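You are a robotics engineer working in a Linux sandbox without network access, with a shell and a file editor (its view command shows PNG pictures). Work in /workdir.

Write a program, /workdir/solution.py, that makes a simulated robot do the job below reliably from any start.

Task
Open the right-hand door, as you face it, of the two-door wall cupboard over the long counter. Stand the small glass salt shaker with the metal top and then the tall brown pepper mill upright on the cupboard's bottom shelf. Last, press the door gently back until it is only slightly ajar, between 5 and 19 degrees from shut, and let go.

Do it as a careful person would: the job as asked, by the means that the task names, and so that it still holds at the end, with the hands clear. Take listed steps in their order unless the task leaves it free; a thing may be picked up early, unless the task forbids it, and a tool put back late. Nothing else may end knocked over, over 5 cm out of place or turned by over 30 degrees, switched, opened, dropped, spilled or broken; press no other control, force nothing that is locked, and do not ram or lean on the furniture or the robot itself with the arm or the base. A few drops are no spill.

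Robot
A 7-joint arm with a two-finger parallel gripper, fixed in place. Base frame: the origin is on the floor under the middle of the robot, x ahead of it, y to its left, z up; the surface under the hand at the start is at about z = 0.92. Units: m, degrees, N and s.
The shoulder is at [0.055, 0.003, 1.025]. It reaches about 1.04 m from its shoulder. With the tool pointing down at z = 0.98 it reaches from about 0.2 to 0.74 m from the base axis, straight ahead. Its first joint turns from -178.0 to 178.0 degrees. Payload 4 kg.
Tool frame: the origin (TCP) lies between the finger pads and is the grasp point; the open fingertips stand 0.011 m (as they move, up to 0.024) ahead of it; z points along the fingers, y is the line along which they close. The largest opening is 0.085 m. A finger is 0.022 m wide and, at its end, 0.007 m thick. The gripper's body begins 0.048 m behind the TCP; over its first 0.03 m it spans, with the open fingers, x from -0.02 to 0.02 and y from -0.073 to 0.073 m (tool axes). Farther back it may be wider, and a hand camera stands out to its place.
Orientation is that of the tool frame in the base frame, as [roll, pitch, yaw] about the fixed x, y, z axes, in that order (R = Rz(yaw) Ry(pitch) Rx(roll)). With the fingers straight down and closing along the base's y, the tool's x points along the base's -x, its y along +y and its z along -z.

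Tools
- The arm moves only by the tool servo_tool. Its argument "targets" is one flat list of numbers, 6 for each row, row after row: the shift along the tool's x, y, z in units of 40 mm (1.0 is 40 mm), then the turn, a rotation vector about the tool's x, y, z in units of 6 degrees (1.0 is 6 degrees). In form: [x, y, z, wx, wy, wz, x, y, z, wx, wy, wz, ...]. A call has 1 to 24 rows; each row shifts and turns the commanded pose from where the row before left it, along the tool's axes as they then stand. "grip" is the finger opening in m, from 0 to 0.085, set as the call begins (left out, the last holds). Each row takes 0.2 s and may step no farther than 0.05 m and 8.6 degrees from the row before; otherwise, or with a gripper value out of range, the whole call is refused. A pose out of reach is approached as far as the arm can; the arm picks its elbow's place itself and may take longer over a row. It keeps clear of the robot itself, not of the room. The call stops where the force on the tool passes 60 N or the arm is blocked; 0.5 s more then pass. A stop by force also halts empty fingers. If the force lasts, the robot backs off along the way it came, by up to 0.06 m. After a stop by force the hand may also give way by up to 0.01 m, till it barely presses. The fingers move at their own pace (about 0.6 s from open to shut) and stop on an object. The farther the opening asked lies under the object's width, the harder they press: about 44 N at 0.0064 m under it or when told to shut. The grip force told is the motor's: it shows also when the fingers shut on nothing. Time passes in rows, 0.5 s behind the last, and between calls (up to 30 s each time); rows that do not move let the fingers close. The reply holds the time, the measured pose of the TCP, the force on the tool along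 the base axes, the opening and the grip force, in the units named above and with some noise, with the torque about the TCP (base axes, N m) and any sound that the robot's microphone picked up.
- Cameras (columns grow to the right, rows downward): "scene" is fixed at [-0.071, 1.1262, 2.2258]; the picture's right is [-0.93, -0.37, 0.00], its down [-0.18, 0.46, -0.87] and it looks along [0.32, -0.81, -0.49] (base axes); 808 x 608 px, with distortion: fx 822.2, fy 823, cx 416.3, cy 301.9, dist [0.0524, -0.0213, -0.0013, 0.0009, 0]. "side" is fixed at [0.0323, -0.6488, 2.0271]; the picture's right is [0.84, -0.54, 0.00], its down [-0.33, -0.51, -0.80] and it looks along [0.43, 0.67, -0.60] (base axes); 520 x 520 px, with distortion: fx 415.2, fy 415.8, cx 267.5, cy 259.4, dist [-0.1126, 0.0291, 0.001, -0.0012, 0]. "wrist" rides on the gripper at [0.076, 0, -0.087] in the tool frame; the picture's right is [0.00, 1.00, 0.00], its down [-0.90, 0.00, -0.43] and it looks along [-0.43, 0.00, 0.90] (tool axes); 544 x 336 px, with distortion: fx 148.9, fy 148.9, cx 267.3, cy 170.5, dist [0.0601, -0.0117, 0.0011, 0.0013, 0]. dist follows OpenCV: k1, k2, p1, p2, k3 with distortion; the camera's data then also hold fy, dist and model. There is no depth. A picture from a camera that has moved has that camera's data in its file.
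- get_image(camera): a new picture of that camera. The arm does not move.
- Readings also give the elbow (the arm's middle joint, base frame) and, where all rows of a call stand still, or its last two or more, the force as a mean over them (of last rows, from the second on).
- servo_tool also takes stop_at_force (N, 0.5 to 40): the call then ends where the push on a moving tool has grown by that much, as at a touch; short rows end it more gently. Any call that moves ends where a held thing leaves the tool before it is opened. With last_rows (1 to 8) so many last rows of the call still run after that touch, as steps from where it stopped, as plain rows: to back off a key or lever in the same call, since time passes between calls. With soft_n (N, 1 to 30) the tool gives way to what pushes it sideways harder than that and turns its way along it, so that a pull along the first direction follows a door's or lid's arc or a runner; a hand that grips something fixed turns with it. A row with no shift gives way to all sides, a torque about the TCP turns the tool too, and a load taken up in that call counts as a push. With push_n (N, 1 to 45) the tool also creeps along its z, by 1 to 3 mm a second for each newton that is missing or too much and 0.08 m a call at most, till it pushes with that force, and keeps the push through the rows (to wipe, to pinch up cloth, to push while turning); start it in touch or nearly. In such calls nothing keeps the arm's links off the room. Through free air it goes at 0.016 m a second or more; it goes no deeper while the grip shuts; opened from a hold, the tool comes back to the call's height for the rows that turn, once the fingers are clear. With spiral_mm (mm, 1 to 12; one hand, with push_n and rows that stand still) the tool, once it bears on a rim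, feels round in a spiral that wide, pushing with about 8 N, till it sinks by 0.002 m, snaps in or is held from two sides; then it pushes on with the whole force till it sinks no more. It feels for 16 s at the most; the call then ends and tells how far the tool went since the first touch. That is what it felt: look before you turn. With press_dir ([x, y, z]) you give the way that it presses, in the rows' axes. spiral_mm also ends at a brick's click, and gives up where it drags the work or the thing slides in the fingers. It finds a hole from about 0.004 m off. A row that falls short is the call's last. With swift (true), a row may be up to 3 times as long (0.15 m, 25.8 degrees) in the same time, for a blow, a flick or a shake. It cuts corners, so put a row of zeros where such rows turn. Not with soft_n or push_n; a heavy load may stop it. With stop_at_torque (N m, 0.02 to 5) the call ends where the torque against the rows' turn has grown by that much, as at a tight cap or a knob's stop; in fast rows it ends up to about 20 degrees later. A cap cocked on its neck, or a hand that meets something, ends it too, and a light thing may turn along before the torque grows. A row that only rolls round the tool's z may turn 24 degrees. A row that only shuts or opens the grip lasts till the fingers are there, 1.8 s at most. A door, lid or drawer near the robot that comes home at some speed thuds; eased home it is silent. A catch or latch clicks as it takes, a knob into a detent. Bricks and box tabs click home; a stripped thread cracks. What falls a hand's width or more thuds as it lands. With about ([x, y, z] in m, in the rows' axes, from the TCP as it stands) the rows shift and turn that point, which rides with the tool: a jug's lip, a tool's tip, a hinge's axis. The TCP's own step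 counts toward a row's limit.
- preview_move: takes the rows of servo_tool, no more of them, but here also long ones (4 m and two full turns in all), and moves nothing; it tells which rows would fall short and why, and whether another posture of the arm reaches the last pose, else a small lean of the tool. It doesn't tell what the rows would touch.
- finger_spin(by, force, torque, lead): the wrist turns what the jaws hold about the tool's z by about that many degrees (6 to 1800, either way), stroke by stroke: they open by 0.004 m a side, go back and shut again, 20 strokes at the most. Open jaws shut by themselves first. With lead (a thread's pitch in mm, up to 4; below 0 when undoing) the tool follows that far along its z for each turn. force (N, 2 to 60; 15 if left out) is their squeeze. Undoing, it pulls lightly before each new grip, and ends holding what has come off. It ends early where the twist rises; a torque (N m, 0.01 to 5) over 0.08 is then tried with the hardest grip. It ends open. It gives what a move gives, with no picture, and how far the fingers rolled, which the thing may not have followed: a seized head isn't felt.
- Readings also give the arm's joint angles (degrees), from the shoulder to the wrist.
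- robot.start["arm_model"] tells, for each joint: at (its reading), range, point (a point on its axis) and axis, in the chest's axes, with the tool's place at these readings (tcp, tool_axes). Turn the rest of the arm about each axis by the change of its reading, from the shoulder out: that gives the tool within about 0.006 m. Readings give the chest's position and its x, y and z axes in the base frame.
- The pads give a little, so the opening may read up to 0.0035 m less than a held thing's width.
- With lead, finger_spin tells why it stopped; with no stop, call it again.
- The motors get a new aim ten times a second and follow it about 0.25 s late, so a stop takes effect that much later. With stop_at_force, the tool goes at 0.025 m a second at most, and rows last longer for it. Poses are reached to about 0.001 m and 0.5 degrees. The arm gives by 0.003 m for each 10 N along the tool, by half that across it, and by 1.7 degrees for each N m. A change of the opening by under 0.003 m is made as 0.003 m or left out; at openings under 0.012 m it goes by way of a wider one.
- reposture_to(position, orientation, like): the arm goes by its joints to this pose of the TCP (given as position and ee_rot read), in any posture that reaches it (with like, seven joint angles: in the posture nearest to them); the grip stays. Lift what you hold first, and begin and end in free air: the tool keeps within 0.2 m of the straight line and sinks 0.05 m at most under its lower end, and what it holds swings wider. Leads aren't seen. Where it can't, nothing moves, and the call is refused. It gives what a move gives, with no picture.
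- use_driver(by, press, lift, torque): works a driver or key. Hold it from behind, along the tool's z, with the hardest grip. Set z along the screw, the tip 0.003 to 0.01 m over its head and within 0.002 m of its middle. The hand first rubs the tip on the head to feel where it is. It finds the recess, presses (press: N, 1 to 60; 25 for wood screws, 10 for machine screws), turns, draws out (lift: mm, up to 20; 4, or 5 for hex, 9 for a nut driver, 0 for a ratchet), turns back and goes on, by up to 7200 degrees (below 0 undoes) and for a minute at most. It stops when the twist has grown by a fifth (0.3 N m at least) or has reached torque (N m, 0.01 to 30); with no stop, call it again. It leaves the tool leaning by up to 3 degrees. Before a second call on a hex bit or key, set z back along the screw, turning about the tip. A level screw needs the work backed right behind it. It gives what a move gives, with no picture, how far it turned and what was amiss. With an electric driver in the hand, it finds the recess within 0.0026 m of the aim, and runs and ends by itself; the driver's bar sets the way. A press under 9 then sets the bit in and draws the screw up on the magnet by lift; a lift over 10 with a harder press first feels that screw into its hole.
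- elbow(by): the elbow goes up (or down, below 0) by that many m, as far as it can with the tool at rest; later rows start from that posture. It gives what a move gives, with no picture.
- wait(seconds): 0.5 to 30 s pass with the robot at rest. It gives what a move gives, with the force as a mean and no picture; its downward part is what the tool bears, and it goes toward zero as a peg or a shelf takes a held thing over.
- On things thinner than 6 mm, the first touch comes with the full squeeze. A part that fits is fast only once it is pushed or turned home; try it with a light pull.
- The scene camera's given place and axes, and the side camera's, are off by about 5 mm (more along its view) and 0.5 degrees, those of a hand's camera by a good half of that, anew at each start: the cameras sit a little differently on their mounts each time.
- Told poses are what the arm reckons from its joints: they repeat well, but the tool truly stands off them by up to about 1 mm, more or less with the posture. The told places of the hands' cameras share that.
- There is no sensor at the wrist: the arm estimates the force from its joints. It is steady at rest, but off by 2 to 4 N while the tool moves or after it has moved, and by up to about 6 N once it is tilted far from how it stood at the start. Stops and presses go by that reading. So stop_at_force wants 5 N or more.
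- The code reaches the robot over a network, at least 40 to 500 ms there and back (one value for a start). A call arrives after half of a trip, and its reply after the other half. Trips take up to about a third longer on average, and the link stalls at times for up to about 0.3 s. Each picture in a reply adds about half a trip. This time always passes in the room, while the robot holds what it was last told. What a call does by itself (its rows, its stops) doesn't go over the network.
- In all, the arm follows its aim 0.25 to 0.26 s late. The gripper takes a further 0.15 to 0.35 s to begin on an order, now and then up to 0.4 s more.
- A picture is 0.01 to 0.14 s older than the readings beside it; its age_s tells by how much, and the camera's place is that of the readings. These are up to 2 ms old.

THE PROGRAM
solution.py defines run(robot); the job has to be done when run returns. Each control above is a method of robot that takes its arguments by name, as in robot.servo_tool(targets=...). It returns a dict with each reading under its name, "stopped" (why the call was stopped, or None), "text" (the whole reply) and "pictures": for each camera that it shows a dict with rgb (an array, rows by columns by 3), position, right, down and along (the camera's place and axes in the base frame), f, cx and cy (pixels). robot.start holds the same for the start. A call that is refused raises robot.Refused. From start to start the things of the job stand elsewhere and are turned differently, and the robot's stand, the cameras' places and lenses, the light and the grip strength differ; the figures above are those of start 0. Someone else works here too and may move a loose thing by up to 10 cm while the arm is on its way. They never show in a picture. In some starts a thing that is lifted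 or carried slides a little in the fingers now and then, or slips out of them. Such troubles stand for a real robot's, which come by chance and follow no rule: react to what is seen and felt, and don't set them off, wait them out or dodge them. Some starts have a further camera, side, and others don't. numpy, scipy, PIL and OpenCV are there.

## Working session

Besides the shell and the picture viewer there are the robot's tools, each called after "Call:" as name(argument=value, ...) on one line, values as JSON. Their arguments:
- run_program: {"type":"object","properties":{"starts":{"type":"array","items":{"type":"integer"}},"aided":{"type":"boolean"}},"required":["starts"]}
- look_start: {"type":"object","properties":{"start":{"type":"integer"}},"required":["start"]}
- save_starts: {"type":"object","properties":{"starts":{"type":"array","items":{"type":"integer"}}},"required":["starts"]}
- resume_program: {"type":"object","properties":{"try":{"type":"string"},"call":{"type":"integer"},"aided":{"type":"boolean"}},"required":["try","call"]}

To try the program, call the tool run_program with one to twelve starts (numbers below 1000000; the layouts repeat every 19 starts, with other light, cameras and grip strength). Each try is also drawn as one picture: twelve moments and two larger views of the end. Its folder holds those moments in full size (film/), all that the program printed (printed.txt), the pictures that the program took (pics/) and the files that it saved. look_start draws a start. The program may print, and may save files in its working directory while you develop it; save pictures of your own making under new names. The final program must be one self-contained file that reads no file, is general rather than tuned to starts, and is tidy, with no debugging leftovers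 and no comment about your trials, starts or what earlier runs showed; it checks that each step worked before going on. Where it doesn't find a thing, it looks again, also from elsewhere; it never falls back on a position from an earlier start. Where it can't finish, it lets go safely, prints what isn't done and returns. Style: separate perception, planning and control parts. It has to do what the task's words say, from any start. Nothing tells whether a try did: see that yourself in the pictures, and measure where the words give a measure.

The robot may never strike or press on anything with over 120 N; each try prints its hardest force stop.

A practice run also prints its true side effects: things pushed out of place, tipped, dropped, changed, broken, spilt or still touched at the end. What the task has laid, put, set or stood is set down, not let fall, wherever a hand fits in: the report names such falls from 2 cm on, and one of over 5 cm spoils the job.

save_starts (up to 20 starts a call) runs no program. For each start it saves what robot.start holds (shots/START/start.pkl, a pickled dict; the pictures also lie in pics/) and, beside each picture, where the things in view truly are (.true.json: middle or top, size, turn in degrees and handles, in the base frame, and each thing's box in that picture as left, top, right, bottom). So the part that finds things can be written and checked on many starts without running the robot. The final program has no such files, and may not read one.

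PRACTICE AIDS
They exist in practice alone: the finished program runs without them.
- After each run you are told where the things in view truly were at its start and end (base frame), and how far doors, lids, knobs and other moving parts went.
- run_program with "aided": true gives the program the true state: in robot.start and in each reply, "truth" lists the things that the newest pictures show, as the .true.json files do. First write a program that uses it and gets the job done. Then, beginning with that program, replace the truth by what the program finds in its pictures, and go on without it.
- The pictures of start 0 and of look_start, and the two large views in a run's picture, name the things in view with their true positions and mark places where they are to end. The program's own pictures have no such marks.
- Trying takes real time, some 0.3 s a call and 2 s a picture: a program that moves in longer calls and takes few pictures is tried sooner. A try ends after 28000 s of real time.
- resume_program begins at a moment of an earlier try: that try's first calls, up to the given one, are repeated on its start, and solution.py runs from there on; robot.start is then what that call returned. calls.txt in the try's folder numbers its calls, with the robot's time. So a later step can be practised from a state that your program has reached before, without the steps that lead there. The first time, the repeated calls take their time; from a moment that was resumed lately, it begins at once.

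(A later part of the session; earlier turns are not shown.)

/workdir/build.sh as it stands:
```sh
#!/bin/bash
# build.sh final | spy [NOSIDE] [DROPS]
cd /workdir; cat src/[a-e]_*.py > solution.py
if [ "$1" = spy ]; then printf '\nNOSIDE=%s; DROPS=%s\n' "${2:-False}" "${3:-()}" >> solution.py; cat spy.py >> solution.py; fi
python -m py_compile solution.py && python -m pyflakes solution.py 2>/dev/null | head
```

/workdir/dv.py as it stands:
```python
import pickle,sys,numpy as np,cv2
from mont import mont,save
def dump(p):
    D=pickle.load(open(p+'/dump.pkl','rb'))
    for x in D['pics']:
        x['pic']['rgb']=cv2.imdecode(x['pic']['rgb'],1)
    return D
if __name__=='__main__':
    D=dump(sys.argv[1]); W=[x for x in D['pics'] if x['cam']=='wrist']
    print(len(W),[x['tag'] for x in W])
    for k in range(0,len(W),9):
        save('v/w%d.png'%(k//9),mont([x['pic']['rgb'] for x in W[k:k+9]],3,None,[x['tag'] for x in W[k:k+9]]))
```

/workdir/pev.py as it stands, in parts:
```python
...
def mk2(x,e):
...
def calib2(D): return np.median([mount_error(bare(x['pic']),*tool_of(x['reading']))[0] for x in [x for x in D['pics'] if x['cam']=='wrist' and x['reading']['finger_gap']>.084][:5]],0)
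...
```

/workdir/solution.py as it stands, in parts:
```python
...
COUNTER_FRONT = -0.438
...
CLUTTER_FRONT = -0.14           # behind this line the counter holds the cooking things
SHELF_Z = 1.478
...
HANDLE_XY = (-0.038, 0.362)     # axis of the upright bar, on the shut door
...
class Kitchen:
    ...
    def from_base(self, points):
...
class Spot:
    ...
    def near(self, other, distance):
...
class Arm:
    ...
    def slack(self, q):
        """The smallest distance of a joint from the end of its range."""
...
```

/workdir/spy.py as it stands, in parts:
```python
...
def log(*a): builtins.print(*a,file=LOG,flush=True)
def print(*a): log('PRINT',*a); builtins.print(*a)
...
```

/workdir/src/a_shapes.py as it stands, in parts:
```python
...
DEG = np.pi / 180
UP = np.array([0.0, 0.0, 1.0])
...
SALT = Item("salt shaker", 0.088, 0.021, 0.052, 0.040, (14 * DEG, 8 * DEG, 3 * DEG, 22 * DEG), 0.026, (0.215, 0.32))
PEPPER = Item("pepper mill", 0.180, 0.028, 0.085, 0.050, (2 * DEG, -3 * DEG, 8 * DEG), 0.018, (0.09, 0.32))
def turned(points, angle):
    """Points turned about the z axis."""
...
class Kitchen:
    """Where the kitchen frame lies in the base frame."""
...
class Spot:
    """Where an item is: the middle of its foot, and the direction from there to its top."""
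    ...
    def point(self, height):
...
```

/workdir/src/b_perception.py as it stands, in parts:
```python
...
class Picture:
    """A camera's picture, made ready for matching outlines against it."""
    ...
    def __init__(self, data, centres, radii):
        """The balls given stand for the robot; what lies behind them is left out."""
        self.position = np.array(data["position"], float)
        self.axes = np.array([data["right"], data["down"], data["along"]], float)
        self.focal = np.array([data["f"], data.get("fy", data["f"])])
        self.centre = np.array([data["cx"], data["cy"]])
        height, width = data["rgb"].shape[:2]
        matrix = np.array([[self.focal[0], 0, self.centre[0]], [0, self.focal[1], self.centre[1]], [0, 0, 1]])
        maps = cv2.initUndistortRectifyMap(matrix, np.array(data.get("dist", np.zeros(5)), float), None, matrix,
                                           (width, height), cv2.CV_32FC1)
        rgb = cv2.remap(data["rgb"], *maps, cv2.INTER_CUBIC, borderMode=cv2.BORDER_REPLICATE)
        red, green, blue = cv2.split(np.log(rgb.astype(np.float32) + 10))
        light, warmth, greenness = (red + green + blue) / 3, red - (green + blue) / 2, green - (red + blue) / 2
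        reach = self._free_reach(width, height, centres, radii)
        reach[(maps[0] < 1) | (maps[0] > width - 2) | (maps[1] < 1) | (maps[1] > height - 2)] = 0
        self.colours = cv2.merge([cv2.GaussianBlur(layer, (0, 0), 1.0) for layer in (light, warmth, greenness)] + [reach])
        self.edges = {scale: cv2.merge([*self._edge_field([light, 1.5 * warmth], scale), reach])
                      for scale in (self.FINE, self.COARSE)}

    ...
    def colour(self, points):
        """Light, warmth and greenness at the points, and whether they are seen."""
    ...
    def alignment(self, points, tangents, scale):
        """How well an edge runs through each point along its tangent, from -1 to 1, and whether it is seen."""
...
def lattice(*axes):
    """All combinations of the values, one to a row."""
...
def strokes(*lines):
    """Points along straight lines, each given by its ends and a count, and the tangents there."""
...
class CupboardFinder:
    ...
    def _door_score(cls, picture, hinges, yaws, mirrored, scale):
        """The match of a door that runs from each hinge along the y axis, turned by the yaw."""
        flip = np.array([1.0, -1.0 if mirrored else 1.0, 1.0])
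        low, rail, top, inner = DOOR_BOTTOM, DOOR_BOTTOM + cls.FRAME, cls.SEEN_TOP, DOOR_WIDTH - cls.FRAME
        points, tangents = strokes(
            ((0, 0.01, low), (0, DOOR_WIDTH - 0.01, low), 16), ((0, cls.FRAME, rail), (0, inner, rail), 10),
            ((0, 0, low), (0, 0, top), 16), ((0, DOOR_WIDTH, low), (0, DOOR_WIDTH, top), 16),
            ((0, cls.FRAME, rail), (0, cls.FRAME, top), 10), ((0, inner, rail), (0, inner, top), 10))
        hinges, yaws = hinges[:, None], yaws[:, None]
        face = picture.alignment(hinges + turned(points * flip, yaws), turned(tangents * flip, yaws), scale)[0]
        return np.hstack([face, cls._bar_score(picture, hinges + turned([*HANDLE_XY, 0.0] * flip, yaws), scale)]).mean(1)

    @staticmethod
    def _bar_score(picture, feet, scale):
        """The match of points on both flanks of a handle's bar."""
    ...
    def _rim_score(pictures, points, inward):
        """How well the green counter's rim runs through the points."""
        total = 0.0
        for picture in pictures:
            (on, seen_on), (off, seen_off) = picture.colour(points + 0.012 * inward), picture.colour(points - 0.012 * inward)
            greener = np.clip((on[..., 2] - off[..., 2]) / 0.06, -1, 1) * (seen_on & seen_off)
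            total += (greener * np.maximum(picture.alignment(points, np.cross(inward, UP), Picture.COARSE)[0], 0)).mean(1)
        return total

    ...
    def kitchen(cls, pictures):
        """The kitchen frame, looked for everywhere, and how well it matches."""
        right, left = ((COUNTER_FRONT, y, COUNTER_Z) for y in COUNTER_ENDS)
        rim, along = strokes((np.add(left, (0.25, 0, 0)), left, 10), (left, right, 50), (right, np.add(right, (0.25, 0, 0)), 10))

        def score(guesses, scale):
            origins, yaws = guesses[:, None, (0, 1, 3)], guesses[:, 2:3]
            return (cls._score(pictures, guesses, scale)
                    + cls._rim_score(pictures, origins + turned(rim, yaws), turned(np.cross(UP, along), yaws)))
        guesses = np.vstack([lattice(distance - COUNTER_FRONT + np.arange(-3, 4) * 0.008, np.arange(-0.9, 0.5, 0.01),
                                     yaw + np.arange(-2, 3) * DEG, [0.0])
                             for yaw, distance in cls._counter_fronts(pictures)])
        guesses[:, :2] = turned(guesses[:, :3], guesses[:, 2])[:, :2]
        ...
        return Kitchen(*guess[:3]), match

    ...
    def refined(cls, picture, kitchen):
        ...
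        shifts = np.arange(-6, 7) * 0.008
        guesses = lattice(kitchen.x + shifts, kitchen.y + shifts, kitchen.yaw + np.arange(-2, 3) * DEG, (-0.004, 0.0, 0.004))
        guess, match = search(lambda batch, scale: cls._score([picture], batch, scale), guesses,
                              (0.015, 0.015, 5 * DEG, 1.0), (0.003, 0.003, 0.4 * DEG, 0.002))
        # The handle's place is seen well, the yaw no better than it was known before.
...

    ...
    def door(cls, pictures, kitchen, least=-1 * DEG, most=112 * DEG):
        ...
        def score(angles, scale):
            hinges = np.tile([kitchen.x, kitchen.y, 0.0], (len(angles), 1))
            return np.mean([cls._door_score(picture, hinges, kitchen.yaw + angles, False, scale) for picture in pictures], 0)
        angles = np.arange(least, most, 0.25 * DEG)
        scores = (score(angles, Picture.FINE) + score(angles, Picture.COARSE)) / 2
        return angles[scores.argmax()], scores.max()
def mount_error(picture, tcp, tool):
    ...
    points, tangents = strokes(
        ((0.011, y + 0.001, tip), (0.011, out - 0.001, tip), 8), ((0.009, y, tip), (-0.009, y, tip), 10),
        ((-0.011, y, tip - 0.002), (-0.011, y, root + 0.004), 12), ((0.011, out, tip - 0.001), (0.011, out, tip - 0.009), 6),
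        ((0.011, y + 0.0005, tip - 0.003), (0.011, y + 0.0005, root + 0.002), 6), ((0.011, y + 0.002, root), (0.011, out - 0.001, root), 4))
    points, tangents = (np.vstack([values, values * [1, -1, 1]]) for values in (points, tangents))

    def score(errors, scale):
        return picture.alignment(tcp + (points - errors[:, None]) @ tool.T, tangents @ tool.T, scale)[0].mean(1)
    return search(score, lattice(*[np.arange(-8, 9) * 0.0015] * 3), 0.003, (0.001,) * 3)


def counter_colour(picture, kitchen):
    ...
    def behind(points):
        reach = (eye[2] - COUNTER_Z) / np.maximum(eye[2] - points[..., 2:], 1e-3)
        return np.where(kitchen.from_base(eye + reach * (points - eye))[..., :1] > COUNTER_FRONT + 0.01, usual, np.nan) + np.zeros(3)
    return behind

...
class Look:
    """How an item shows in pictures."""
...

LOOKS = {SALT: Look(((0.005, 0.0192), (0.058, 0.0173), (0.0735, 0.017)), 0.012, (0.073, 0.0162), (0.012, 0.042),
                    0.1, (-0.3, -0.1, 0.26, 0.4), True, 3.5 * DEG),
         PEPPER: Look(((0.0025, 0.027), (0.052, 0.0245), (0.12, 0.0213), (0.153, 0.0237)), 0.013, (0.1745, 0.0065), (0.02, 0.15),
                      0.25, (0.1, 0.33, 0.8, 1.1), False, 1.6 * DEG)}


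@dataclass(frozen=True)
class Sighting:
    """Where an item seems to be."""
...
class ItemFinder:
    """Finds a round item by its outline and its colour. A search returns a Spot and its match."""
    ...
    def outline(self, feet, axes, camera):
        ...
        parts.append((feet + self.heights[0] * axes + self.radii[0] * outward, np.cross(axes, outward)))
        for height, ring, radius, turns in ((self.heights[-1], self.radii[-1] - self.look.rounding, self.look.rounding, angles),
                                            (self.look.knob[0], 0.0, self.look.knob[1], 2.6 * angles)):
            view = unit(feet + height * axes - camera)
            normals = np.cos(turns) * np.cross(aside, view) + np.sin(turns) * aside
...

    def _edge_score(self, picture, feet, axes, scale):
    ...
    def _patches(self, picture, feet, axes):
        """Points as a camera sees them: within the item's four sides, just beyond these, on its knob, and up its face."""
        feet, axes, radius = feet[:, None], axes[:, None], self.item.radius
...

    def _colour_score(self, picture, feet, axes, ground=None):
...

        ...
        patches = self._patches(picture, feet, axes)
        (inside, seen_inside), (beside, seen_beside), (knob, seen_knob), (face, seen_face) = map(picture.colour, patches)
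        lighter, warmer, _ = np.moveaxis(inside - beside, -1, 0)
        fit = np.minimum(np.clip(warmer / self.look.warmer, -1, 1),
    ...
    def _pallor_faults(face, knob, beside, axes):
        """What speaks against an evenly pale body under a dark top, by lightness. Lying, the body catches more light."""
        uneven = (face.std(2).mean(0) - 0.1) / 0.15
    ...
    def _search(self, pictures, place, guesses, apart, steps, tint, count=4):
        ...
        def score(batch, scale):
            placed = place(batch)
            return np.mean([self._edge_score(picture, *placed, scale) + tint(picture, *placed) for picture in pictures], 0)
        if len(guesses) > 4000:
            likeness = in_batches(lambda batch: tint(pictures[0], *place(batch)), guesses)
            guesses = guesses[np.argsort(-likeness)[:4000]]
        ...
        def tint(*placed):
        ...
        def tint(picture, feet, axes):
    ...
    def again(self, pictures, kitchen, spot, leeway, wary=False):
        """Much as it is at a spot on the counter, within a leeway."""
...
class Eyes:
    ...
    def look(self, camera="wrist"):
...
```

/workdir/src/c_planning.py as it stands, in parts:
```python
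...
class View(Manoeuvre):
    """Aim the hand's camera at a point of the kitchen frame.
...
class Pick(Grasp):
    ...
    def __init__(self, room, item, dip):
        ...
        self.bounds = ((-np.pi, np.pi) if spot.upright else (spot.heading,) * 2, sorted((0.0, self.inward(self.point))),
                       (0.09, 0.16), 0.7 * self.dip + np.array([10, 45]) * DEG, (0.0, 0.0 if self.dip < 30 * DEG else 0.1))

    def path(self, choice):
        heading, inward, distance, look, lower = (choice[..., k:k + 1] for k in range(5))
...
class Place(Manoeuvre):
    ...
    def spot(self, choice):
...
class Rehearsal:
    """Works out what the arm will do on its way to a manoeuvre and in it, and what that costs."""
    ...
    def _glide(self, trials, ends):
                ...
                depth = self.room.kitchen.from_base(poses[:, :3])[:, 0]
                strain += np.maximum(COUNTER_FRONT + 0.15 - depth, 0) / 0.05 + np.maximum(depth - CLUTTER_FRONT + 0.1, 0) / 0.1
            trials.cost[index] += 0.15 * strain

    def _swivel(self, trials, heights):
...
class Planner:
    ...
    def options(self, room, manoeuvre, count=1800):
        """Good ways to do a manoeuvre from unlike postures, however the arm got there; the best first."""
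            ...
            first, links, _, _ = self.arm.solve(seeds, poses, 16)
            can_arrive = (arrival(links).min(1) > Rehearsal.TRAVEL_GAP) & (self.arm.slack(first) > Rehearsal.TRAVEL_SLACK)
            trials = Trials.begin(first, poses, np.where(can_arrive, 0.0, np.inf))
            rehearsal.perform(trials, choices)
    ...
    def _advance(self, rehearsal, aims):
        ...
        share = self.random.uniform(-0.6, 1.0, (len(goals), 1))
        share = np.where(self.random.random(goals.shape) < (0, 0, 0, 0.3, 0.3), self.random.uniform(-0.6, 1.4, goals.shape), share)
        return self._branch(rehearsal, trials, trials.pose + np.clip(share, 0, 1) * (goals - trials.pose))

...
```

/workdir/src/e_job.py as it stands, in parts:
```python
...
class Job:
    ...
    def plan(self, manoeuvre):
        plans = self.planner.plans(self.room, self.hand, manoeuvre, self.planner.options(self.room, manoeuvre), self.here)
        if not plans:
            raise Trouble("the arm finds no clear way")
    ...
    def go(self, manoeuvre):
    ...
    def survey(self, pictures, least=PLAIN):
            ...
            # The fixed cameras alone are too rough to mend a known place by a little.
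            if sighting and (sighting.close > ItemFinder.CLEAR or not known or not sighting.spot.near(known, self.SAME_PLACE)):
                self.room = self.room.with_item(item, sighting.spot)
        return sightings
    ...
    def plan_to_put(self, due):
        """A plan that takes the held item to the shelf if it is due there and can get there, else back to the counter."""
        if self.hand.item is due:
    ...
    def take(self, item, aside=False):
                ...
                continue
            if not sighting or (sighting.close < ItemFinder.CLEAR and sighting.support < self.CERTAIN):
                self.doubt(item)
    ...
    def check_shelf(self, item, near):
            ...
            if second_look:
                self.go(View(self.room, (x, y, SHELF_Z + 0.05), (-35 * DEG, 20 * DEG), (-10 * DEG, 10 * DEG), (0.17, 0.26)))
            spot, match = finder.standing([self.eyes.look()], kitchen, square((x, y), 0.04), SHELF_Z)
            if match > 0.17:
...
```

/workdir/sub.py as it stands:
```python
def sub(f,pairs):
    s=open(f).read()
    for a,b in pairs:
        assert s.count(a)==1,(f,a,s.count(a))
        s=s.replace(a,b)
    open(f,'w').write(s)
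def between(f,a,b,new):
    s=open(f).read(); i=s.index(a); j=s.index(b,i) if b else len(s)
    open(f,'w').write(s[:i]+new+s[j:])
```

View /workdir/v/x.png

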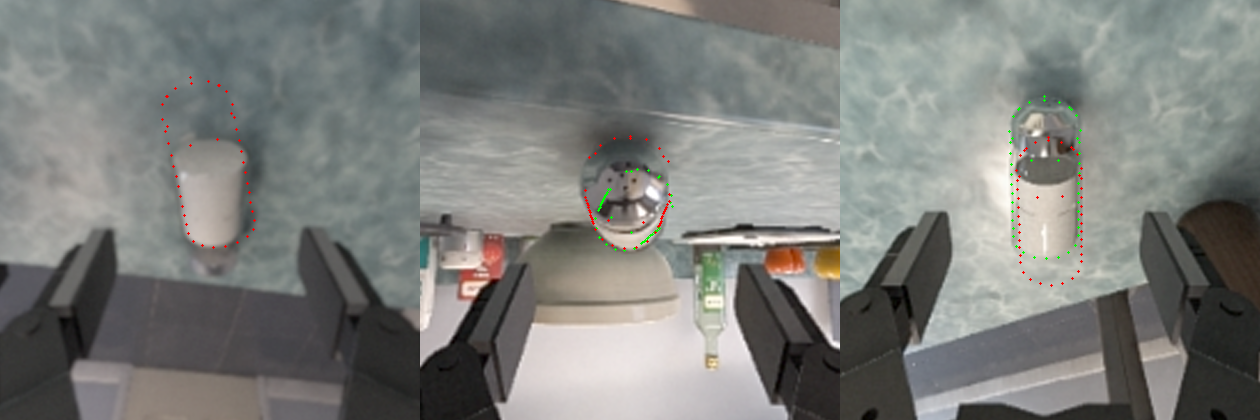

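```bash
cd /workdir && cat > s5.py <<'EOF'
from pev import *
import re
for d in sorted(glob.glob('runs/01[1-9]*')):
    try: D=dump(d); e=calib2(D)
    except Exception as ex: continue
    L=open(d+'/log.txt').read().split('\n')
    W=[x for x in D['pics'] if x['cam']=='wrist' and x['tag'].endswith('grip_item')]
    for b in W:
        k=[i for i,l in enumerate(L) if l.startswith('  %d pic'%(b['call']))][0]; m=re.match(r'\* again m(\S+) (\w+) ',L[k+1])
        if not m: continue
        it=SALT if m[2]=='salt' else PEPPER
        for l in L[k::-1]:
            m=re.match(r'\* locate \S+ \S+ %s \[(.*?)\] (\S+) true'%m_[0] if 0 else r'\* locate \S+ \S+ '+it.name[:4]+r' \[(.*?)\] (\S+) true',l)
            if m: break
        if not m: continue
        c=np.array(m[1].split(),float); ax=UP if m[2]=='up' else turned([1,0,-.04],float(m[2][3:])*DEG)
        T=b['truth'].get(it.name)
        if not T: continue
        t=np.array(T['centre'])
        P=mk2(b,e); K=Kitchen(*b['kitchen']); F=ItemFinder(it); sp=Spot(c-ax*it.height/2,ax)
        s1,m1=F.again([P],K,sp,0.004); s,m2=F.again([P],K,sp,0.03)
        E=lambda s:np.linalg.norm((s.point(it.height/2)-t)[:2])*1000
        print('gain %.2f narrow %.2f err %5.1f | wide %.2f err %5.1f prior %5.1f'%(m2-m1,m1,E(s1),m2,E(s),E(sp)),d[5:],b['call'],it.name[:4],m[2],flush=True)
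EOF
python s5.py > o2.txt; wc -l o2.txt; sort -k2 -n o2.txt | tail -12; echo; sort -k6 -n o2.txt | tail -8; echo; sort -k4 -n o2.txt | head -5
```

```text
116 o2.txt
gain 0.00 narrow 0.87 err   1.4 | wide 0.87 err   1.3 prior   2.0 015_start82 76 pepp up
gain 0.00 narrow 0.88 err   1.5 | wide 0.88 err   1.4 prior   4.2 016_start76 86 pepp up
gain 0.00 narrow 0.89 err   1.7 | wide 0.89 err   1.7 prior   2.2 019_start99 111 pepp lie70
gain 0.02 narrow 0.58 err   1.8 | wide 0.60 err   1.8 prior   4.0 019_start100 51 salt lie-26
gain 0.07 narrow 0.14 err  26.8 | wide 0.21 err  31.4 prior  15.3 014_start69 48 salt up
gain 0.08 narrow 0.02 err   3.5 | wide 0.10 err  35.9 prior  11.7 014_start69 106 salt up
gain 0.11 narrow 0.48 err  19.7 | wide 0.59 err  47.1 prior   8.1 014_start74 56 salt lie-161
gain 0.14 narrow 0.02 err   5.2 | wide 0.16 err  33.4 prior  12.2 014_start69 79 salt up
gain 0.15 narrow -0.01 err   6.8 | wide 0.14 err  36.4 prior  12.2 014_start69 70 salt up
gain 0.19 narrow -0.02 err   6.8 | wide 0.17 err  31.9 prior  12.2 014_start69 88 salt up
gain 0.19 narrow -0.02 err   9.8 | wide 0.16 err  35.1 prior  12.2 014_start69 61 salt up
gain 0.21 narrow -0.02 err   4.7 | wide 0.19 err  32.6 prior  12.2 014_start69 97 salt up

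gain 0.14 narrow 0.02 err   5.2 | wide 0.16 err  33.4 prior  12.2 014_start69 79 salt up
gain 0.15 narrow -0.01 err   6.8 | wide 0.14 err  36.4 prior  12.2 014_start69 70 salt up
gain 0.19 narrow -0.02 err   6.8 | wide 0.17 err  31.9 prior  12.2 014_start69 88 salt up
gain 0.19 narrow -0.02 err   9.8 | wide 0.16 err  35.1 prior  12.2 014_start69 61 salt up
gain 0.11 narrow 0.48 err  19.7 | wide 0.59 err  47.1 prior   8.1 014_start74 56 salt lie-161
gain 0.00 narrow 0.44 err  24.3 | wide 0.44 err  24.3 prior  14.9 014_start66 93 salt lie10
gain 0.07 narrow 0.14 err  26.8 | wide 0.21 err  31.4 prior  15.3 014_start69 48 salt up
gain -0.00 narrow 0.02 err  58.3 | wide 0.02 err  58.0 prior  48.0 015_start78 121 pepp up

gain 0.19 narrow -0.02 err   6.8 | wide 0.17 err  31.9 prior  12.2 014_start69 88 salt up
gain 0.19 narrow -0.02 err   9.8 | wide 0.16 err  35.1 prior  12.2 014_start69 61 salt up
gain 0.21 narrow -0.02 err   4.7 | wide 0.19 err  32.6 prior  12.2 014_start69 97 salt up
gain 0.15 narrow -0.01 err   6.8 | wide 0.14 err  36.4 prior  12.2 014_start69 70 salt up
gain -0.00 narrow 0.02 err  58.3 | wide 0.02 err  58.0 prior  48.0 015_start78 121 pepp up
```

```bash
cd /workdir && ./build.sh final; python -m pyflakes solution.py; python -m pycodestyle --version; awk 'length>120' solution.py | wc -l; awk 'length>120 {print FILENAME": "FNR": "length}' src/*.py; python - <<'EOF'
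import re,ast
s=open('/workdir/solution.py').read()
names=set(n.name for n in ast.walk(ast.parse(s)) if isinstance(n,(ast.FunctionDef,ast.ClassDef)))|set(re.findall(r'\b[A-Z][A-Z_]{2,}\b',s))
print([n for n in names if len(re.findall(r'\b'+n+r'\b',s))<2])
EOF
```

```text
24
src/b_perception.py: 27: 122
src/b_perception.py: 145: 121
src/b_perception.py: 166: 125
src/b_perception.py: 168: 122
src/b_perception.py: 184: 129
src/b_perception.py: 201: 125
src/b_perception.py: 214: 125
src/b_perception.py: 225: 125
src/b_perception.py: 226: 140
src/b_perception.py: 242: 133
src/b_perception.py: 261: 129
src/b_perception.py: 302: 128
src/b_perception.py: 316: 122
src/b_perception.py: 338: 121
src/b_perception.py: 356: 121
src/b_perception.py: 366: 123
src/c_planning.py: 277: 123
src/c_planning.py: 479: 127
src/c_planning.py: 548: 122
src/c_planning.py: 609: 131
src/e_job.py: 59: 122
src/e_job.py: 218: 127
src/e_job.py: 259: 122
src/e_job.py: 377: 124
['__add__', 'BORDER_REPLICATE', 'INTER_CUBIC', 'run', '__getitem__', 'INTER_NEAREST', 'INTER_LINEAR', '__call__']
python3.13: No module named pyflakes
python3.13: No module named pycodestyle
```

```bash
cd /workdir && cat > /tmp/e2.py <<'EOF'
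from sub import *
sub('src/b_perception.py',[
('''        self.colours = cv2.merge([cv2.GaussianBlur(layer, (0, 0), 1.0) for layer in (light, warmth, greenness)] + [reach])
''','''        self.colours = cv2.merge([*cv2.split(cv2.GaussianBlur(cv2.merge([light, warmth, greenness]), (0, 0), 1)), reach])
''' if 0 else '''        smooth = [cv2.GaussianBlur(layer, (0, 0), 1.0) for layer in (light, warmth, greenness)]
        self.colours = cv2.merge(smooth + [reach])
'''),
('''        return np.hstack([face, cls._bar_score(picture, hinges + turned([*HANDLE_XY, 0.0] * flip, yaws), scale)]).mean(1)
''','''        bar = cls._bar_score(picture, hinges + turned([*HANDLE_XY, 0.0] * flip, yaws), scale)
        return np.hstack([face, bar]).mean(1)
'''),
('''            (on, seen_on), (off, seen_off) = picture.colour(points + 0.012 * inward), picture.colour(points - 0.012 * inward)
''','''            (on, seen_on), (off, seen_off) = (picture.colour(points + step * inward) for step in (0.012, -0.012))
'''),
('''            total += (greener * np.maximum(picture.alignment(points, np.cross(inward, UP), Picture.COARSE)[0], 0)).mean(1)
''','''            edge = picture.alignment(points, np.cross(inward, UP), Picture.COARSE)[0]
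            total += (greener * np.maximum(edge, 0)).mean(1)
'''),
('''        rim, along = strokes((np.add(left, (0.25, 0, 0)), left, 10), (left, right, 50), (right, np.add(right, (0.25, 0, 0)), 10))
''','''        back = np.array([0.25, 0.0, 0.0])
        rim, along = strokes((left + back, left, 10), (left, right, 50), (right, right + back, 10))
'''),
('''        guesses = lattice(kitchen.x + shifts, kitchen.y + shifts, kitchen.yaw + np.arange(-2, 3) * DEG, (-0.004, 0.0, 0.004))
''','''        guesses = lattice(kitchen.x + shifts, kitchen.y + shifts, kitchen.yaw + np.arange(-2, 3) * DEG,
                          (-0.004, 0.0, 0.004))
'''),
('''            return np.mean([cls._door_score(picture, hinges, kitchen.yaw + angles, False, scale) for picture in pictures], 0)
''','''            return np.mean([cls._door_score(picture, hinges, kitchen.yaw + angles, False, scale)
                            for picture in pictures], 0)
'''),
('''        ((0.011, y + 0.001, tip), (0.011, out - 0.001, tip), 8), ((0.009, y, tip), (-0.009, y, tip), 10),
        ((-0.011, y, tip - 0.002), (-0.011, y, root + 0.004), 12), ((0.011, out, tip - 0.001), (0.011, out, tip - 0.009), 6),
        ((0.011, y + 0.0005, tip - 0.003), (0.011, y + 0.0005, root + 0.002), 6), ((0.011, y + 0.002, root), (0.011, out - 0.001, root), 4))
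''','''        ((0.011, y + 0.001, tip), (0.011, out - 0.001, tip), 8),
        ((0.009, y, tip), (-0.009, y, tip), 10),
        ((-0.011, y, tip - 0.002), (-0.011, y, root + 0.004), 12),
        ((0.011, out, tip - 0.001), (0.011, out, tip - 0.009), 6),
        ((0.011, y + 0.0005, tip - 0.003), (0.011, y + 0.0005, root + 0.002), 6),
        ((0.011, y + 0.002, root), (0.011, out - 0.001, root), 4))
'''),
('''        return np.where(kitchen.from_base(eye + reach * (points - eye))[..., :1] > COUNTER_FRONT + 0.01, usual, np.nan) + np.zeros(3)
''','''        on_counter = kitchen.from_base(eye + reach * (points - eye))[..., :1] > COUNTER_FRONT + 0.01
        return np.where(on_counter, usual, np.nan) + np.zeros(3)
'''),
('''LOOKS = {SALT: Look(((0.005, 0.0192), (0.058, 0.0173), (0.0735, 0.017)), 0.012, (0.073, 0.0162), (0.012, 0.042),
                    0.1, (-0.3, -0.1, 0.26, 0.4), True, 3.5 * DEG),
         PEPPER: Look(((0.0025, 0.027), (0.052, 0.0245), (0.12, 0.0213), (0.153, 0.0237)), 0.013, (0.1745, 0.0065), (0.02, 0.15),
                      0.25, (0.1, 0.33, 0.8, 1.1), False, 1.6 * DEG)}
''','''LOOKS = {
    SALT: Look(profile=((0.005, 0.0192), (0.058, 0.0173), (0.0735, 0.017)), rounding=0.012,
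               knob=(0.073, 0.0162), body=(0.012, 0.042), warmer=0.1, browner=(-0.3, -0.1, 0.26, 0.4),
               pale=True, droop=3.5 * DEG),
    PEPPER: Look(profile=((0.0025, 0.027), (0.052, 0.0245), (0.12, 0.0213), (0.153, 0.0237)), rounding=0.013,
                 knob=(0.1745, 0.0065), body=(0.02, 0.15), warmer=0.25, browner=(0.1, 0.33, 0.8, 1.1),
                 pale=False, droop=1.6 * DEG)}
'''),
('''        for height, ring, radius, turns in ((self.heights[-1], self.radii[-1] - self.look.rounding, self.look.rounding, angles),
                                            (self.look.knob[0], 0.0, self.look.knob[1], 2.6 * angles)):
''','''        top = self.heights[-1], self.radii[-1] - self.look.rounding, self.look.rounding, angles
        knob = self.look.knob[0], 0.0, self.look.knob[1], 2.6 * angles
        for height, ring, radius, turns in (top, knob):
'''),
('''"""Points as a camera sees them: within the item's four sides, just beyond these, on its knob, and up its face."""''',
 '''"""Points as a camera sees them: within the item's four sides, just beyond, on its knob, and up its face."""'''),
('''        (inside, seen_inside), (beside, seen_beside), (knob, seen_knob), (face, seen_face) = map(picture.colour, patches)
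''','''        colours, seen = zip(*map(picture.colour, patches))
        (inside, beside, knob, face), (seen_inside, seen_beside, seen_knob, seen_face) = colours, seen
'''),
('''"""What speaks against an evenly pale body under a dark top, by lightness. Lying, the body catches more light."""''',
 '''"""What speaks against an evenly pale body under a dark top. Lying, the body catches more light."""'''),
('''            return np.mean([self._edge_score(picture, *placed, scale) + tint(picture, *placed) for picture in pictures], 0)
''','''            return np.mean([self._edge_score(picture, *placed, scale) + tint(picture, *placed)
                            for picture in pictures], 0)
'''),
])
sub('src/c_planning.py',[
('''                       (0.09, 0.16), 0.7 * self.dip + np.array([10, 45]) * DEG, (0.0, 0.0 if self.dip < 30 * DEG else 0.1))
''','''                       (0.09, 0.16), 0.7 * self.dip + np.array([10, 45]) * DEG,
                       (0.0, 0.0 if self.dip < 30 * DEG else 0.1))
'''),
('''                strain += np.maximum(COUNTER_FRONT + 0.15 - depth, 0) / 0.05 + np.maximum(depth - CLUTTER_FRONT + 0.1, 0) / 0.1
''','''                strain += np.maximum(COUNTER_FRONT + 0.15 - depth, 0) / 0.05
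                strain += np.maximum(depth - CLUTTER_FRONT + 0.1, 0) / 0.1
'''),
('''            can_arrive = (arrival(links).min(1) > Rehearsal.TRAVEL_GAP) & (self.arm.slack(first) > Rehearsal.TRAVEL_SLACK)
''','''            can_arrive = arrival(links).min(1) > Rehearsal.TRAVEL_GAP
            can_arrive &= self.arm.slack(first) > Rehearsal.TRAVEL_SLACK
'''),
('''        share = np.where(self.random.random(goals.shape) < (0, 0, 0, 0.3, 0.3), self.random.uniform(-0.6, 1.4, goals.shape), share)
''','''        turn_apart = self.random.random(goals.shape) < (0, 0, 0, 0.3, 0.3)
        share = np.where(turn_apart, self.random.uniform(-0.6, 1.4, goals.shape), share)
'''),
])
sub('src/e_job.py',[
('''        plans = self.planner.plans(self.room, self.hand, manoeuvre, self.planner.options(self.room, manoeuvre), self.here)
''','''        options = self.planner.options(self.room, manoeuvre)
        plans = self.planner.plans(self.room, self.hand, manoeuvre, options, self.here)
'''),
('''            if sighting and (sighting.close > ItemFinder.CLEAR or not known or not sighting.spot.near(known, self.SAME_PLACE)):
''','''            elsewhere = sighting and not (known and sighting.spot.near(known, self.SAME_PLACE))
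            if elsewhere or sighting and sighting.close > ItemFinder.CLEAR:
'''),
('''            if not sighting or (sighting.close < ItemFinder.CLEAR and sighting.support < self.CERTAIN):''','''            if not sighting or (sighting.close < ItemFinder.CLEAR and sighting.support < self.CERTAIN):'''),
('''                self.go(View(self.room, (x, y, SHELF_Z + 0.05), (-35 * DEG, 20 * DEG), (-10 * DEG, 10 * DEG), (0.17, 0.26)))
''','''                headings, dips = (-35 * DEG, 20 * DEG), (-10 * DEG, 10 * DEG)
                self.go(View(self.room, (x, y, SHELF_Z + 0.05), headings, dips, (0.17, 0.26)))
'''),
('''        """A plan that takes the held item to the shelf if it is due there and can get there, else back to the counter."""''',
 '''        """A plan that takes the held item to the shelf if it is due and can get there, else back to the counter."""'''),
])
EOF
python /tmp/e2.py; ./build.sh final;  awk 'length>120 {print FILENAME": "FNR": "$0}' src/*.py; python - <<'EOF'
import ast,builtins,symtable
s=open('/workdir/solution.py').read(); t=ast.parse(s)
# unused locals / args
for f in ast.walk(t):
    if isinstance(f,ast.FunctionDef):
        st={n.id for n in ast.walk(f) if isinstance(n,ast.Name) and isinstance(n.ctx,ast.Store)}|{a.arg for a in f.args.args}
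        ld={n.id for n in ast.walk(f) if isinstance(n,ast.Name) and not isinstance(n.ctx,ast.Store)}
        u=st-ld-{'_','self','cls'}
        if u: print(f.name,f.lineno,u)
at={n.attr for n in ast.walk(t) if isinstance(n,ast.Attribute) and isinstance(n.ctx,ast.Store)}-{n.attr for n in ast.walk(t) if isinstance(n,ast.Attribute) and isinstance(n.ctx,ast.Load)}
print(at)
EOF
```

```text
path 855 {'choice'}
doors 859 {'choice'}
dislike 863 {'choice'}
stages 867 {'room'}
set()
```

```bash
cd /workdir && ./build.sh spy && tail -5 solution.py
```

```text
    global SPY
    SPY=Spy(robot); t=time.time()
    try: SPY.job=Job(SPY); SPY.job.do()
    except Exception: log(traceback.format_exc()); raise
    finally: pickle.dump(dict(log=SPY.log,pics=SPY.pics),open('dump.pkl','wb')); log('real %.0f s'%(time.time()-t))
```

Call:
run_program(starts=[101,102,103,104,105,106,107,108,109,110,111,112])

```text
start 101: the program crashed; ended at 0 s after 0 calls; force stops 0; side effects: none; picture: runs/020_start101/film.png
truly, at the start (base frame, m): right pantry cupboard door middle [0.727, 0.101, 1.818], turned to 0.0 degrees (shut 0.0, open 108.0); salt shaker middle [0.307, 0.052, 0.964], turned 99.0 degrees; pepper mill middle [0.401, -0.083, 1.01], turned -67.0 degrees; kitchen scale tare button middle [0.591, 0.187, 0.939], slid to -0.0 (shut 0.0, open 0.002); stoneware mixing bowl middle [0.69, 0.0, 0.977], turned -90.0 degrees; kitchen scale middle [0.675, 0.245, 0.929], turned -88.0 degrees; trivet middle [0.65, -0.25, 0.929], turned -82.0 degrees; dial middle [0.825, -0.18, 0.968], turned to 0.0 degrees (shut 0.0, open 355.0)
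truly, at the end (base frame, m): right pantry cupboard door middle [0.727, 0.101, 1.818], turned to 0.0 degrees (shut 0.0, open 108.0); salt shaker middle [0.307, 0.052, 0.964], turned 99.0 degrees; pepper mill middle [0.401, -0.083, 1.01], turned -67.0 degrees; kitchen scale tare button middle [0.591, 0.187, 0.939], slid to -0.0 (shut 0.0, open 0.002); stoneware mixing bowl middle [0.69, 0.0, 0.977], turned -90.0 degrees; kitchen scale middle [0.675, 0.245, 0.929], turned -88.0 degrees; trivet middle [0.65, -0.25, 0.929], turned -82.0 degrees; dial middle [0.825, -0.18, 0.968], turned to 0.0 degrees (shut 0.0, open 355.0)
truly, parts that move: right pantry cupboard door turns from 0 (shut) to 108 (open) degrees: 0 at the start, 0 to 0 on the way, 0 at the end; kitchen scale tare button slides from 0 (shut) to 2 (open) mm: -0 at the start, -0 to -0 on the way, -0 at the end; dial turns from 0 (shut) to 355 (open) degrees: 0 at the start, 0 to 0 on the way, 0 at the end
Traceback (most recent call last):
  File "solution.py", line 2049, in run
    try: SPY.job=Job(SPY); SPY.job.do()
                           ~~~~~~~~~~^^
  File "solution.py", line 1612, in do
    trouble = self.attempt(step, tries)
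  File "solution.py", line 1624, in attempt
    return step()
  File "solution.py", line 1698, in find_cupboard
    self.survey(pictures)
    ~~~~~~~~~~~^^^^^^^^^^
  File "solution.py", line 1795, in survey
    sightings = {item: self.locate(item, pictures, least)
                       ~~~~~~~~~~~^^^^^^^^^^^^^^^^^^^^^^^
  File "solution.py", line 2015, in g
    t=time.time(); r=f(*a,**k); m=show(r,*a,**k)
                     ~^^^^^^^^
  File "solution.py", line 1783, in locate
    for sighting in finder.sightings(pictures, kitchen, area, upright)
                    ~~~~~~~~~~~~~~~~^^^^^^^^^^^^^^^^^^^^^^^^^^^^^^^^^^
  File "solution.py", line 706, in sightings
    spots, matches = zip(*(self.again([other], kitchen, spot, 0.024, wary=True) for other in pictures))
                     ~~~^^^^^^^^^^^^^^^^^^^^^^^^^^^^^^^^^^^^^^^^^^^^^^^^^^^^^^^^^^^^^^^^^^^^^^^^^^^^^^^
  File "solution.py", line 706, in <genexpr>
    spots, matches = zip(*(self.again([other], kitchen, spot, 0.024, wary=True) for other in pictures))
                           ~~~~~~~~~~^^^^^^^^^^^^^^^^^^^^^^^^^^^^^^^^^^^^^^^^^^
  File "solution.py", line 2015, in g
    t=time.time(); r=f(*a,**k); m=show(r,*a,**k)
                                  ~~~~^^^^^^^^^^
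TypeError: <lambda>() got an unexpected keyword argument 'wary'

start 102: the program crashed; ended at 0 s after 0 calls; force stops 0; side effects: none; picture: runs/020_start102/film.png
truly, at the start (base frame, m): right pantry cupboard door middle [0.627, -0.199, 1.818], turned to 0.0 degrees (shut 0.0, open 108.0); salt shaker middle [0.287, 0.058, 0.964], turned 111.0 degrees; pepper mill middle [0.4, -0.36, 1.01], turned 150.0 degrees; kitchen scale tare button middle [0.491, -0.113, 0.939], slid to -0.0 (shut 0.0, open 0.002); kitchen scale middle [0.575, -0.055, 0.929], turned -88.0 degrees; stoneware mixing bowl middle [0.59, -0.3, 0.977], turned -90.0 degrees; serving spoon middle [0.61, 0.078, 0.931], turned 2.0 degrees; pepper top middle [0.522, 0.178, 0.944], turned -90.0 degrees; hollowed pepper middle [0.63, 0.185, 0.961], turned -53.0 degrees; lid middle [0.868, -0.117, 1.014], turned -86.0 degrees; lid middle [0.88, -0.057, 1.014], turned -98.0 degrees; lid middle [0.88, -0.182, 1.014], turned -74.0 degrees; spice jar middle [0.868, -0.117, 0.97], turned -86.0 degrees; lid middle [0.86, -0.277, 1.051], turned -98.0 degrees; lid middle [0.865, 0.05, 1.201], turned -80.0 degrees; olive oil bottle middle [0.865, 0.05, 1.064], turned -80.0 degrees
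truly, at the end (base frame, m): right pantry cupboard door middle [0.627, -0.199, 1.818], turned to 0.0 degrees (shut 0.0, open 108.0); salt shaker middle [0.287, 0.058, 0.964], turned 111.0 degrees; pepper mill middle [0.4, -0.36, 1.01], turned 150.0 degrees; kitchen scale tare button middle [0.491, -0.113, 0.939], slid to -0.0 (shut 0.0, open 0.002); kitchen scale middle [0.575, -0.055, 0.929], turned -88.0 degrees; stoneware mixing bowl middle [0.59, -0.3, 0.977], turned -90.0 degrees; serving spoon middle [0.61, 0.078, 0.931], turned 2.0 degrees; pepper top middle [0.522, 0.178, 0.944], turned -90.0 degrees; hollowed pepper middle [0.63, 0.185, 0.961], turned -53.0 degrees; lid middle [0.868, -0.117, 1.014], turned -86.0 degrees; lid middle [0.88, -0.057, 1.014], turned -98.0 degrees; lid middle [0.88, -0.182, 1.014], turned -74.0 degrees; spice jar middle [0.868, -0.117, 0.97], turned -86.0 degrees; lid middle [0.86, -0.277, 1.051], turned -98.0 degrees; lid middle [0.865, 0.05, 1.201], turned -80.0 degrees; olive oil bottle middle [0.865, 0.05, 1.064], turned -80.0 degrees
truly, parts that move: right pantry cupboard door turns from 0 (shut) to 108 (open) degrees: 0 at the start, 0 to 0 on the way, 0 at the end; kitchen scale tare button slides from 0 (shut) to 2 (open) mm: -0 at the start, -0 to -0 on the way, -0 at the end
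Traceback (most recent call last):
  File "solution.py", line 2049, in run
    try: SPY.job=Job(SPY); SPY.job.do()
                           ~~~~~~~~~~^^
  File "solution.py", line 1612, in do
    trouble = self.attempt(step, tries)
  File "solution.py", line 1624, in attempt
    return step()
  File "solution.py", line 1698, in find_cupboard
    self.survey(pictures)
    ~~~~~~~~~~~^^^^^^^^^^
  File "solution.py", line 1795, in survey
    sightings = {item: self.locate(item, pictures, least)
                       ~~~~~~~~~~~^^^^^^^^^^^^^^^^^^^^^^^
  File "solution.py", line 2015, in g
    t=time.time(); r=f(*a,**k); m=show(r,*a,**k)
                     ~^^^^^^^^
  File "solution.py", line 1783, in locate
    for sighting in finder.sightings(pictures, kitchen, area, upright)
                    ~~~~~~~~~~~~~~~~^^^^^^^^^^^^^^^^^^^^^^^^^^^^^^^^^^
  File "solution.py", line 706, in sightings
    spots, matches = zip(*(self.again([other], kitchen, spot, 0.024, wary=True) for other in pictures))
                     ~~~^^^^^^^^^^^^^^^^^^^^^^^^^^^^^^^^^^^^^^^^^^^^^^^^^^^^^^^^^^^^^^^^^^^^^^^^^^^^^^^
  File "solution.py", line 706, in <genexpr>
    spots, matches = zip(*(self.again([other], kitchen, spot, 0.024, wary=True) for other in pictures))
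                           ~~~~~~~~~~^^^^^^^^^^^^^^^^^^^^^^^^^^^^^^^^^^^^^^^^^^
  File "solution.py", line 2015, in g
    t=time.time(); r=f(*a,**k); m=show(r,*a,**k)
                                  ~~~~^^^^^^^^^^
TypeError: <lambda>() got an unexpected keyword argument 'wary'

start 103: the program crashed; ended at 0 s after 0 calls; force stops 0; side effects: none; picture: runs/020_start103/film.png
truly, at the start (base frame, m): right pantry cupboard door middle [0.627, 0.001, 1.818], turned to 0.0 degrees (shut 0.0, open 108.0); salt shaker middle [0.394, 0.115, 0.964], turned 3.0 degrees; pepper mill middle [0.333, -0.189, 1.01], turned -86.0 degrees; kitchen scale tare button middle [0.491, 0.087, 0.939], slid to -0.0 (shut 0.0, open 0.002); stoneware mixing bowl middle [0.59, -0.1, 0.977], turned -90.0 degrees; kitchen scale middle [0.575, 0.145, 0.929], turned -88.0 degrees; pepper top middle [0.522, 0.378, 0.944], turned -90.0 degrees; serving spoon middle [0.61, 0.278, 0.931], turned 2.0 degrees
truly, at the end (base frame, m): right pantry cupboard door middle [0.627, 0.001, 1.818], turned to 0.0 degrees (shut 0.0, open 108.0); salt shaker middle [0.394, 0.115, 0.964], turned 3.0 degrees; pepper mill middle [0.333, -0.189, 1.01], turned -86.0 degrees; kitchen scale tare button middle [0.491, 0.087, 0.939], slid to -0.0 (shut 0.0, open 0.002); stoneware mixing bowl middle [0.59, -0.1, 0.977], turned -90.0 degrees; kitchen scale middle [0.575, 0.145, 0.929], turned -88.0 degrees; pepper top middle [0.522, 0.378, 0.944], turned -90.0 degrees; serving spoon middle [0.61, 0.278, 0.931], turned 2.0 degrees
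truly, parts that move: right pantry cupboard door turns from 0 (shut) to 108 (open) degrees: 0 at the start, 0 to 0 on the way, 0 at the end; kitchen scale tare button slides from 0 (shut) to 2 (open) mm: -0 at the start, -0 to -0 on the way, -0 at the end
Traceback (most recent call last):
  File "solution.py", line 2049, in run
    try: SPY.job=Job(SPY); SPY.job.do()
                           ~~~~~~~~~~^^
  File "solution.py", line 1612, in do
    trouble = self.attempt(step, tries)
  File "solution.py", line 1624, in attempt
    return step()
  File "solution.py", line 1698, in find_cupboard
    self.survey(pictures)
    ~~~~~~~~~~~^^^^^^^^^^
  File "solution.py", line 1795, in survey
    sightings = {item: self.locate(item, pictures, least)
                       ~~~~~~~~~~~^^^^^^^^^^^^^^^^^^^^^^^
  File "solution.py", line 2015, in g
    t=time.time(); r=f(*a,**k); m=show(r,*a,**k)
                     ~^^^^^^^^
  File "solution.py", line 1783, in locate
    for sighting in finder.sightings(pictures, kitchen, area, upright)
                    ~~~~~~~~~~~~~~~~^^^^^^^^^^^^^^^^^^^^^^^^^^^^^^^^^^
  File "solution.py", line 706, in sightings
    spots, matches = zip(*(self.again([other], kitchen, spot, 0.024, wary=True) for other in pictures))
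                     ~~~^^^^^^^^^^^^^^^^^^^^^^^^^^^^^^^^^^^^^^^^^^^^^^^^^^^^^^^^^^^^^^^^^^^^^^^^^^^^^^^
  File "solution.py", line 706, in <genexpr>
    spots, matches = zip(*(self.again([other], kitchen, spot, 0.024, wary=True) for other in pictures))
                           ~~~~~~~~~~^^^^^^^^^^^^^^^^^^^^^^^^^^^^^^^^^^^^^^^^^^
  File "solution.py", line 2015, in g
    t=time.time(); r=f(*a,**k); m=show(r,*a,**k)
                                  ~~~~^^^^^^^^^^
TypeError: <lambda>() got an unexpected keyword argument 'wary'

start 104: the program crashed; ended at 0 s after 0 calls; force stops 0; side effects: none; picture: runs/020_start104/film.png
truly, at the start (base frame, m): right pantry cupboard door middle [0.677, -0.349, 1.818], turned to 0.0 degrees (shut 0.0, open 108.0); salt shaker middle [0.261, -0.421, 0.964], turned -141.0 degrees; pepper mill middle [0.395, -0.614, 1.01], turned -150.0 degrees; pepper top middle [0.572, 0.028, 0.944], turned -90.0 degrees; hollowed pepper middle [0.615, 0.135, 0.964], turned -90.0 degrees; kitchen scale tare button middle [0.541, -0.263, 0.939], slid to -0.0 (shut 0.0, open 0.002); hollowed pepper middle [0.68, 0.035, 0.961], turned -53.0 degrees; kitchen scale middle [0.625, -0.205, 0.929], turned -88.0 degrees; top prep unit drawer middle [0.559, 0.007, 0.786], slid to 0.0 (shut 0.0, open 0.595); serving spoon middle [0.66, -0.072, 0.931], turned 2.0 degrees; baking sheet middle [0.728, 0.132, 0.932], turned -90.0 degrees; hollowed pepper middle [0.76, 0.14, 0.963], turned -16.0 degrees
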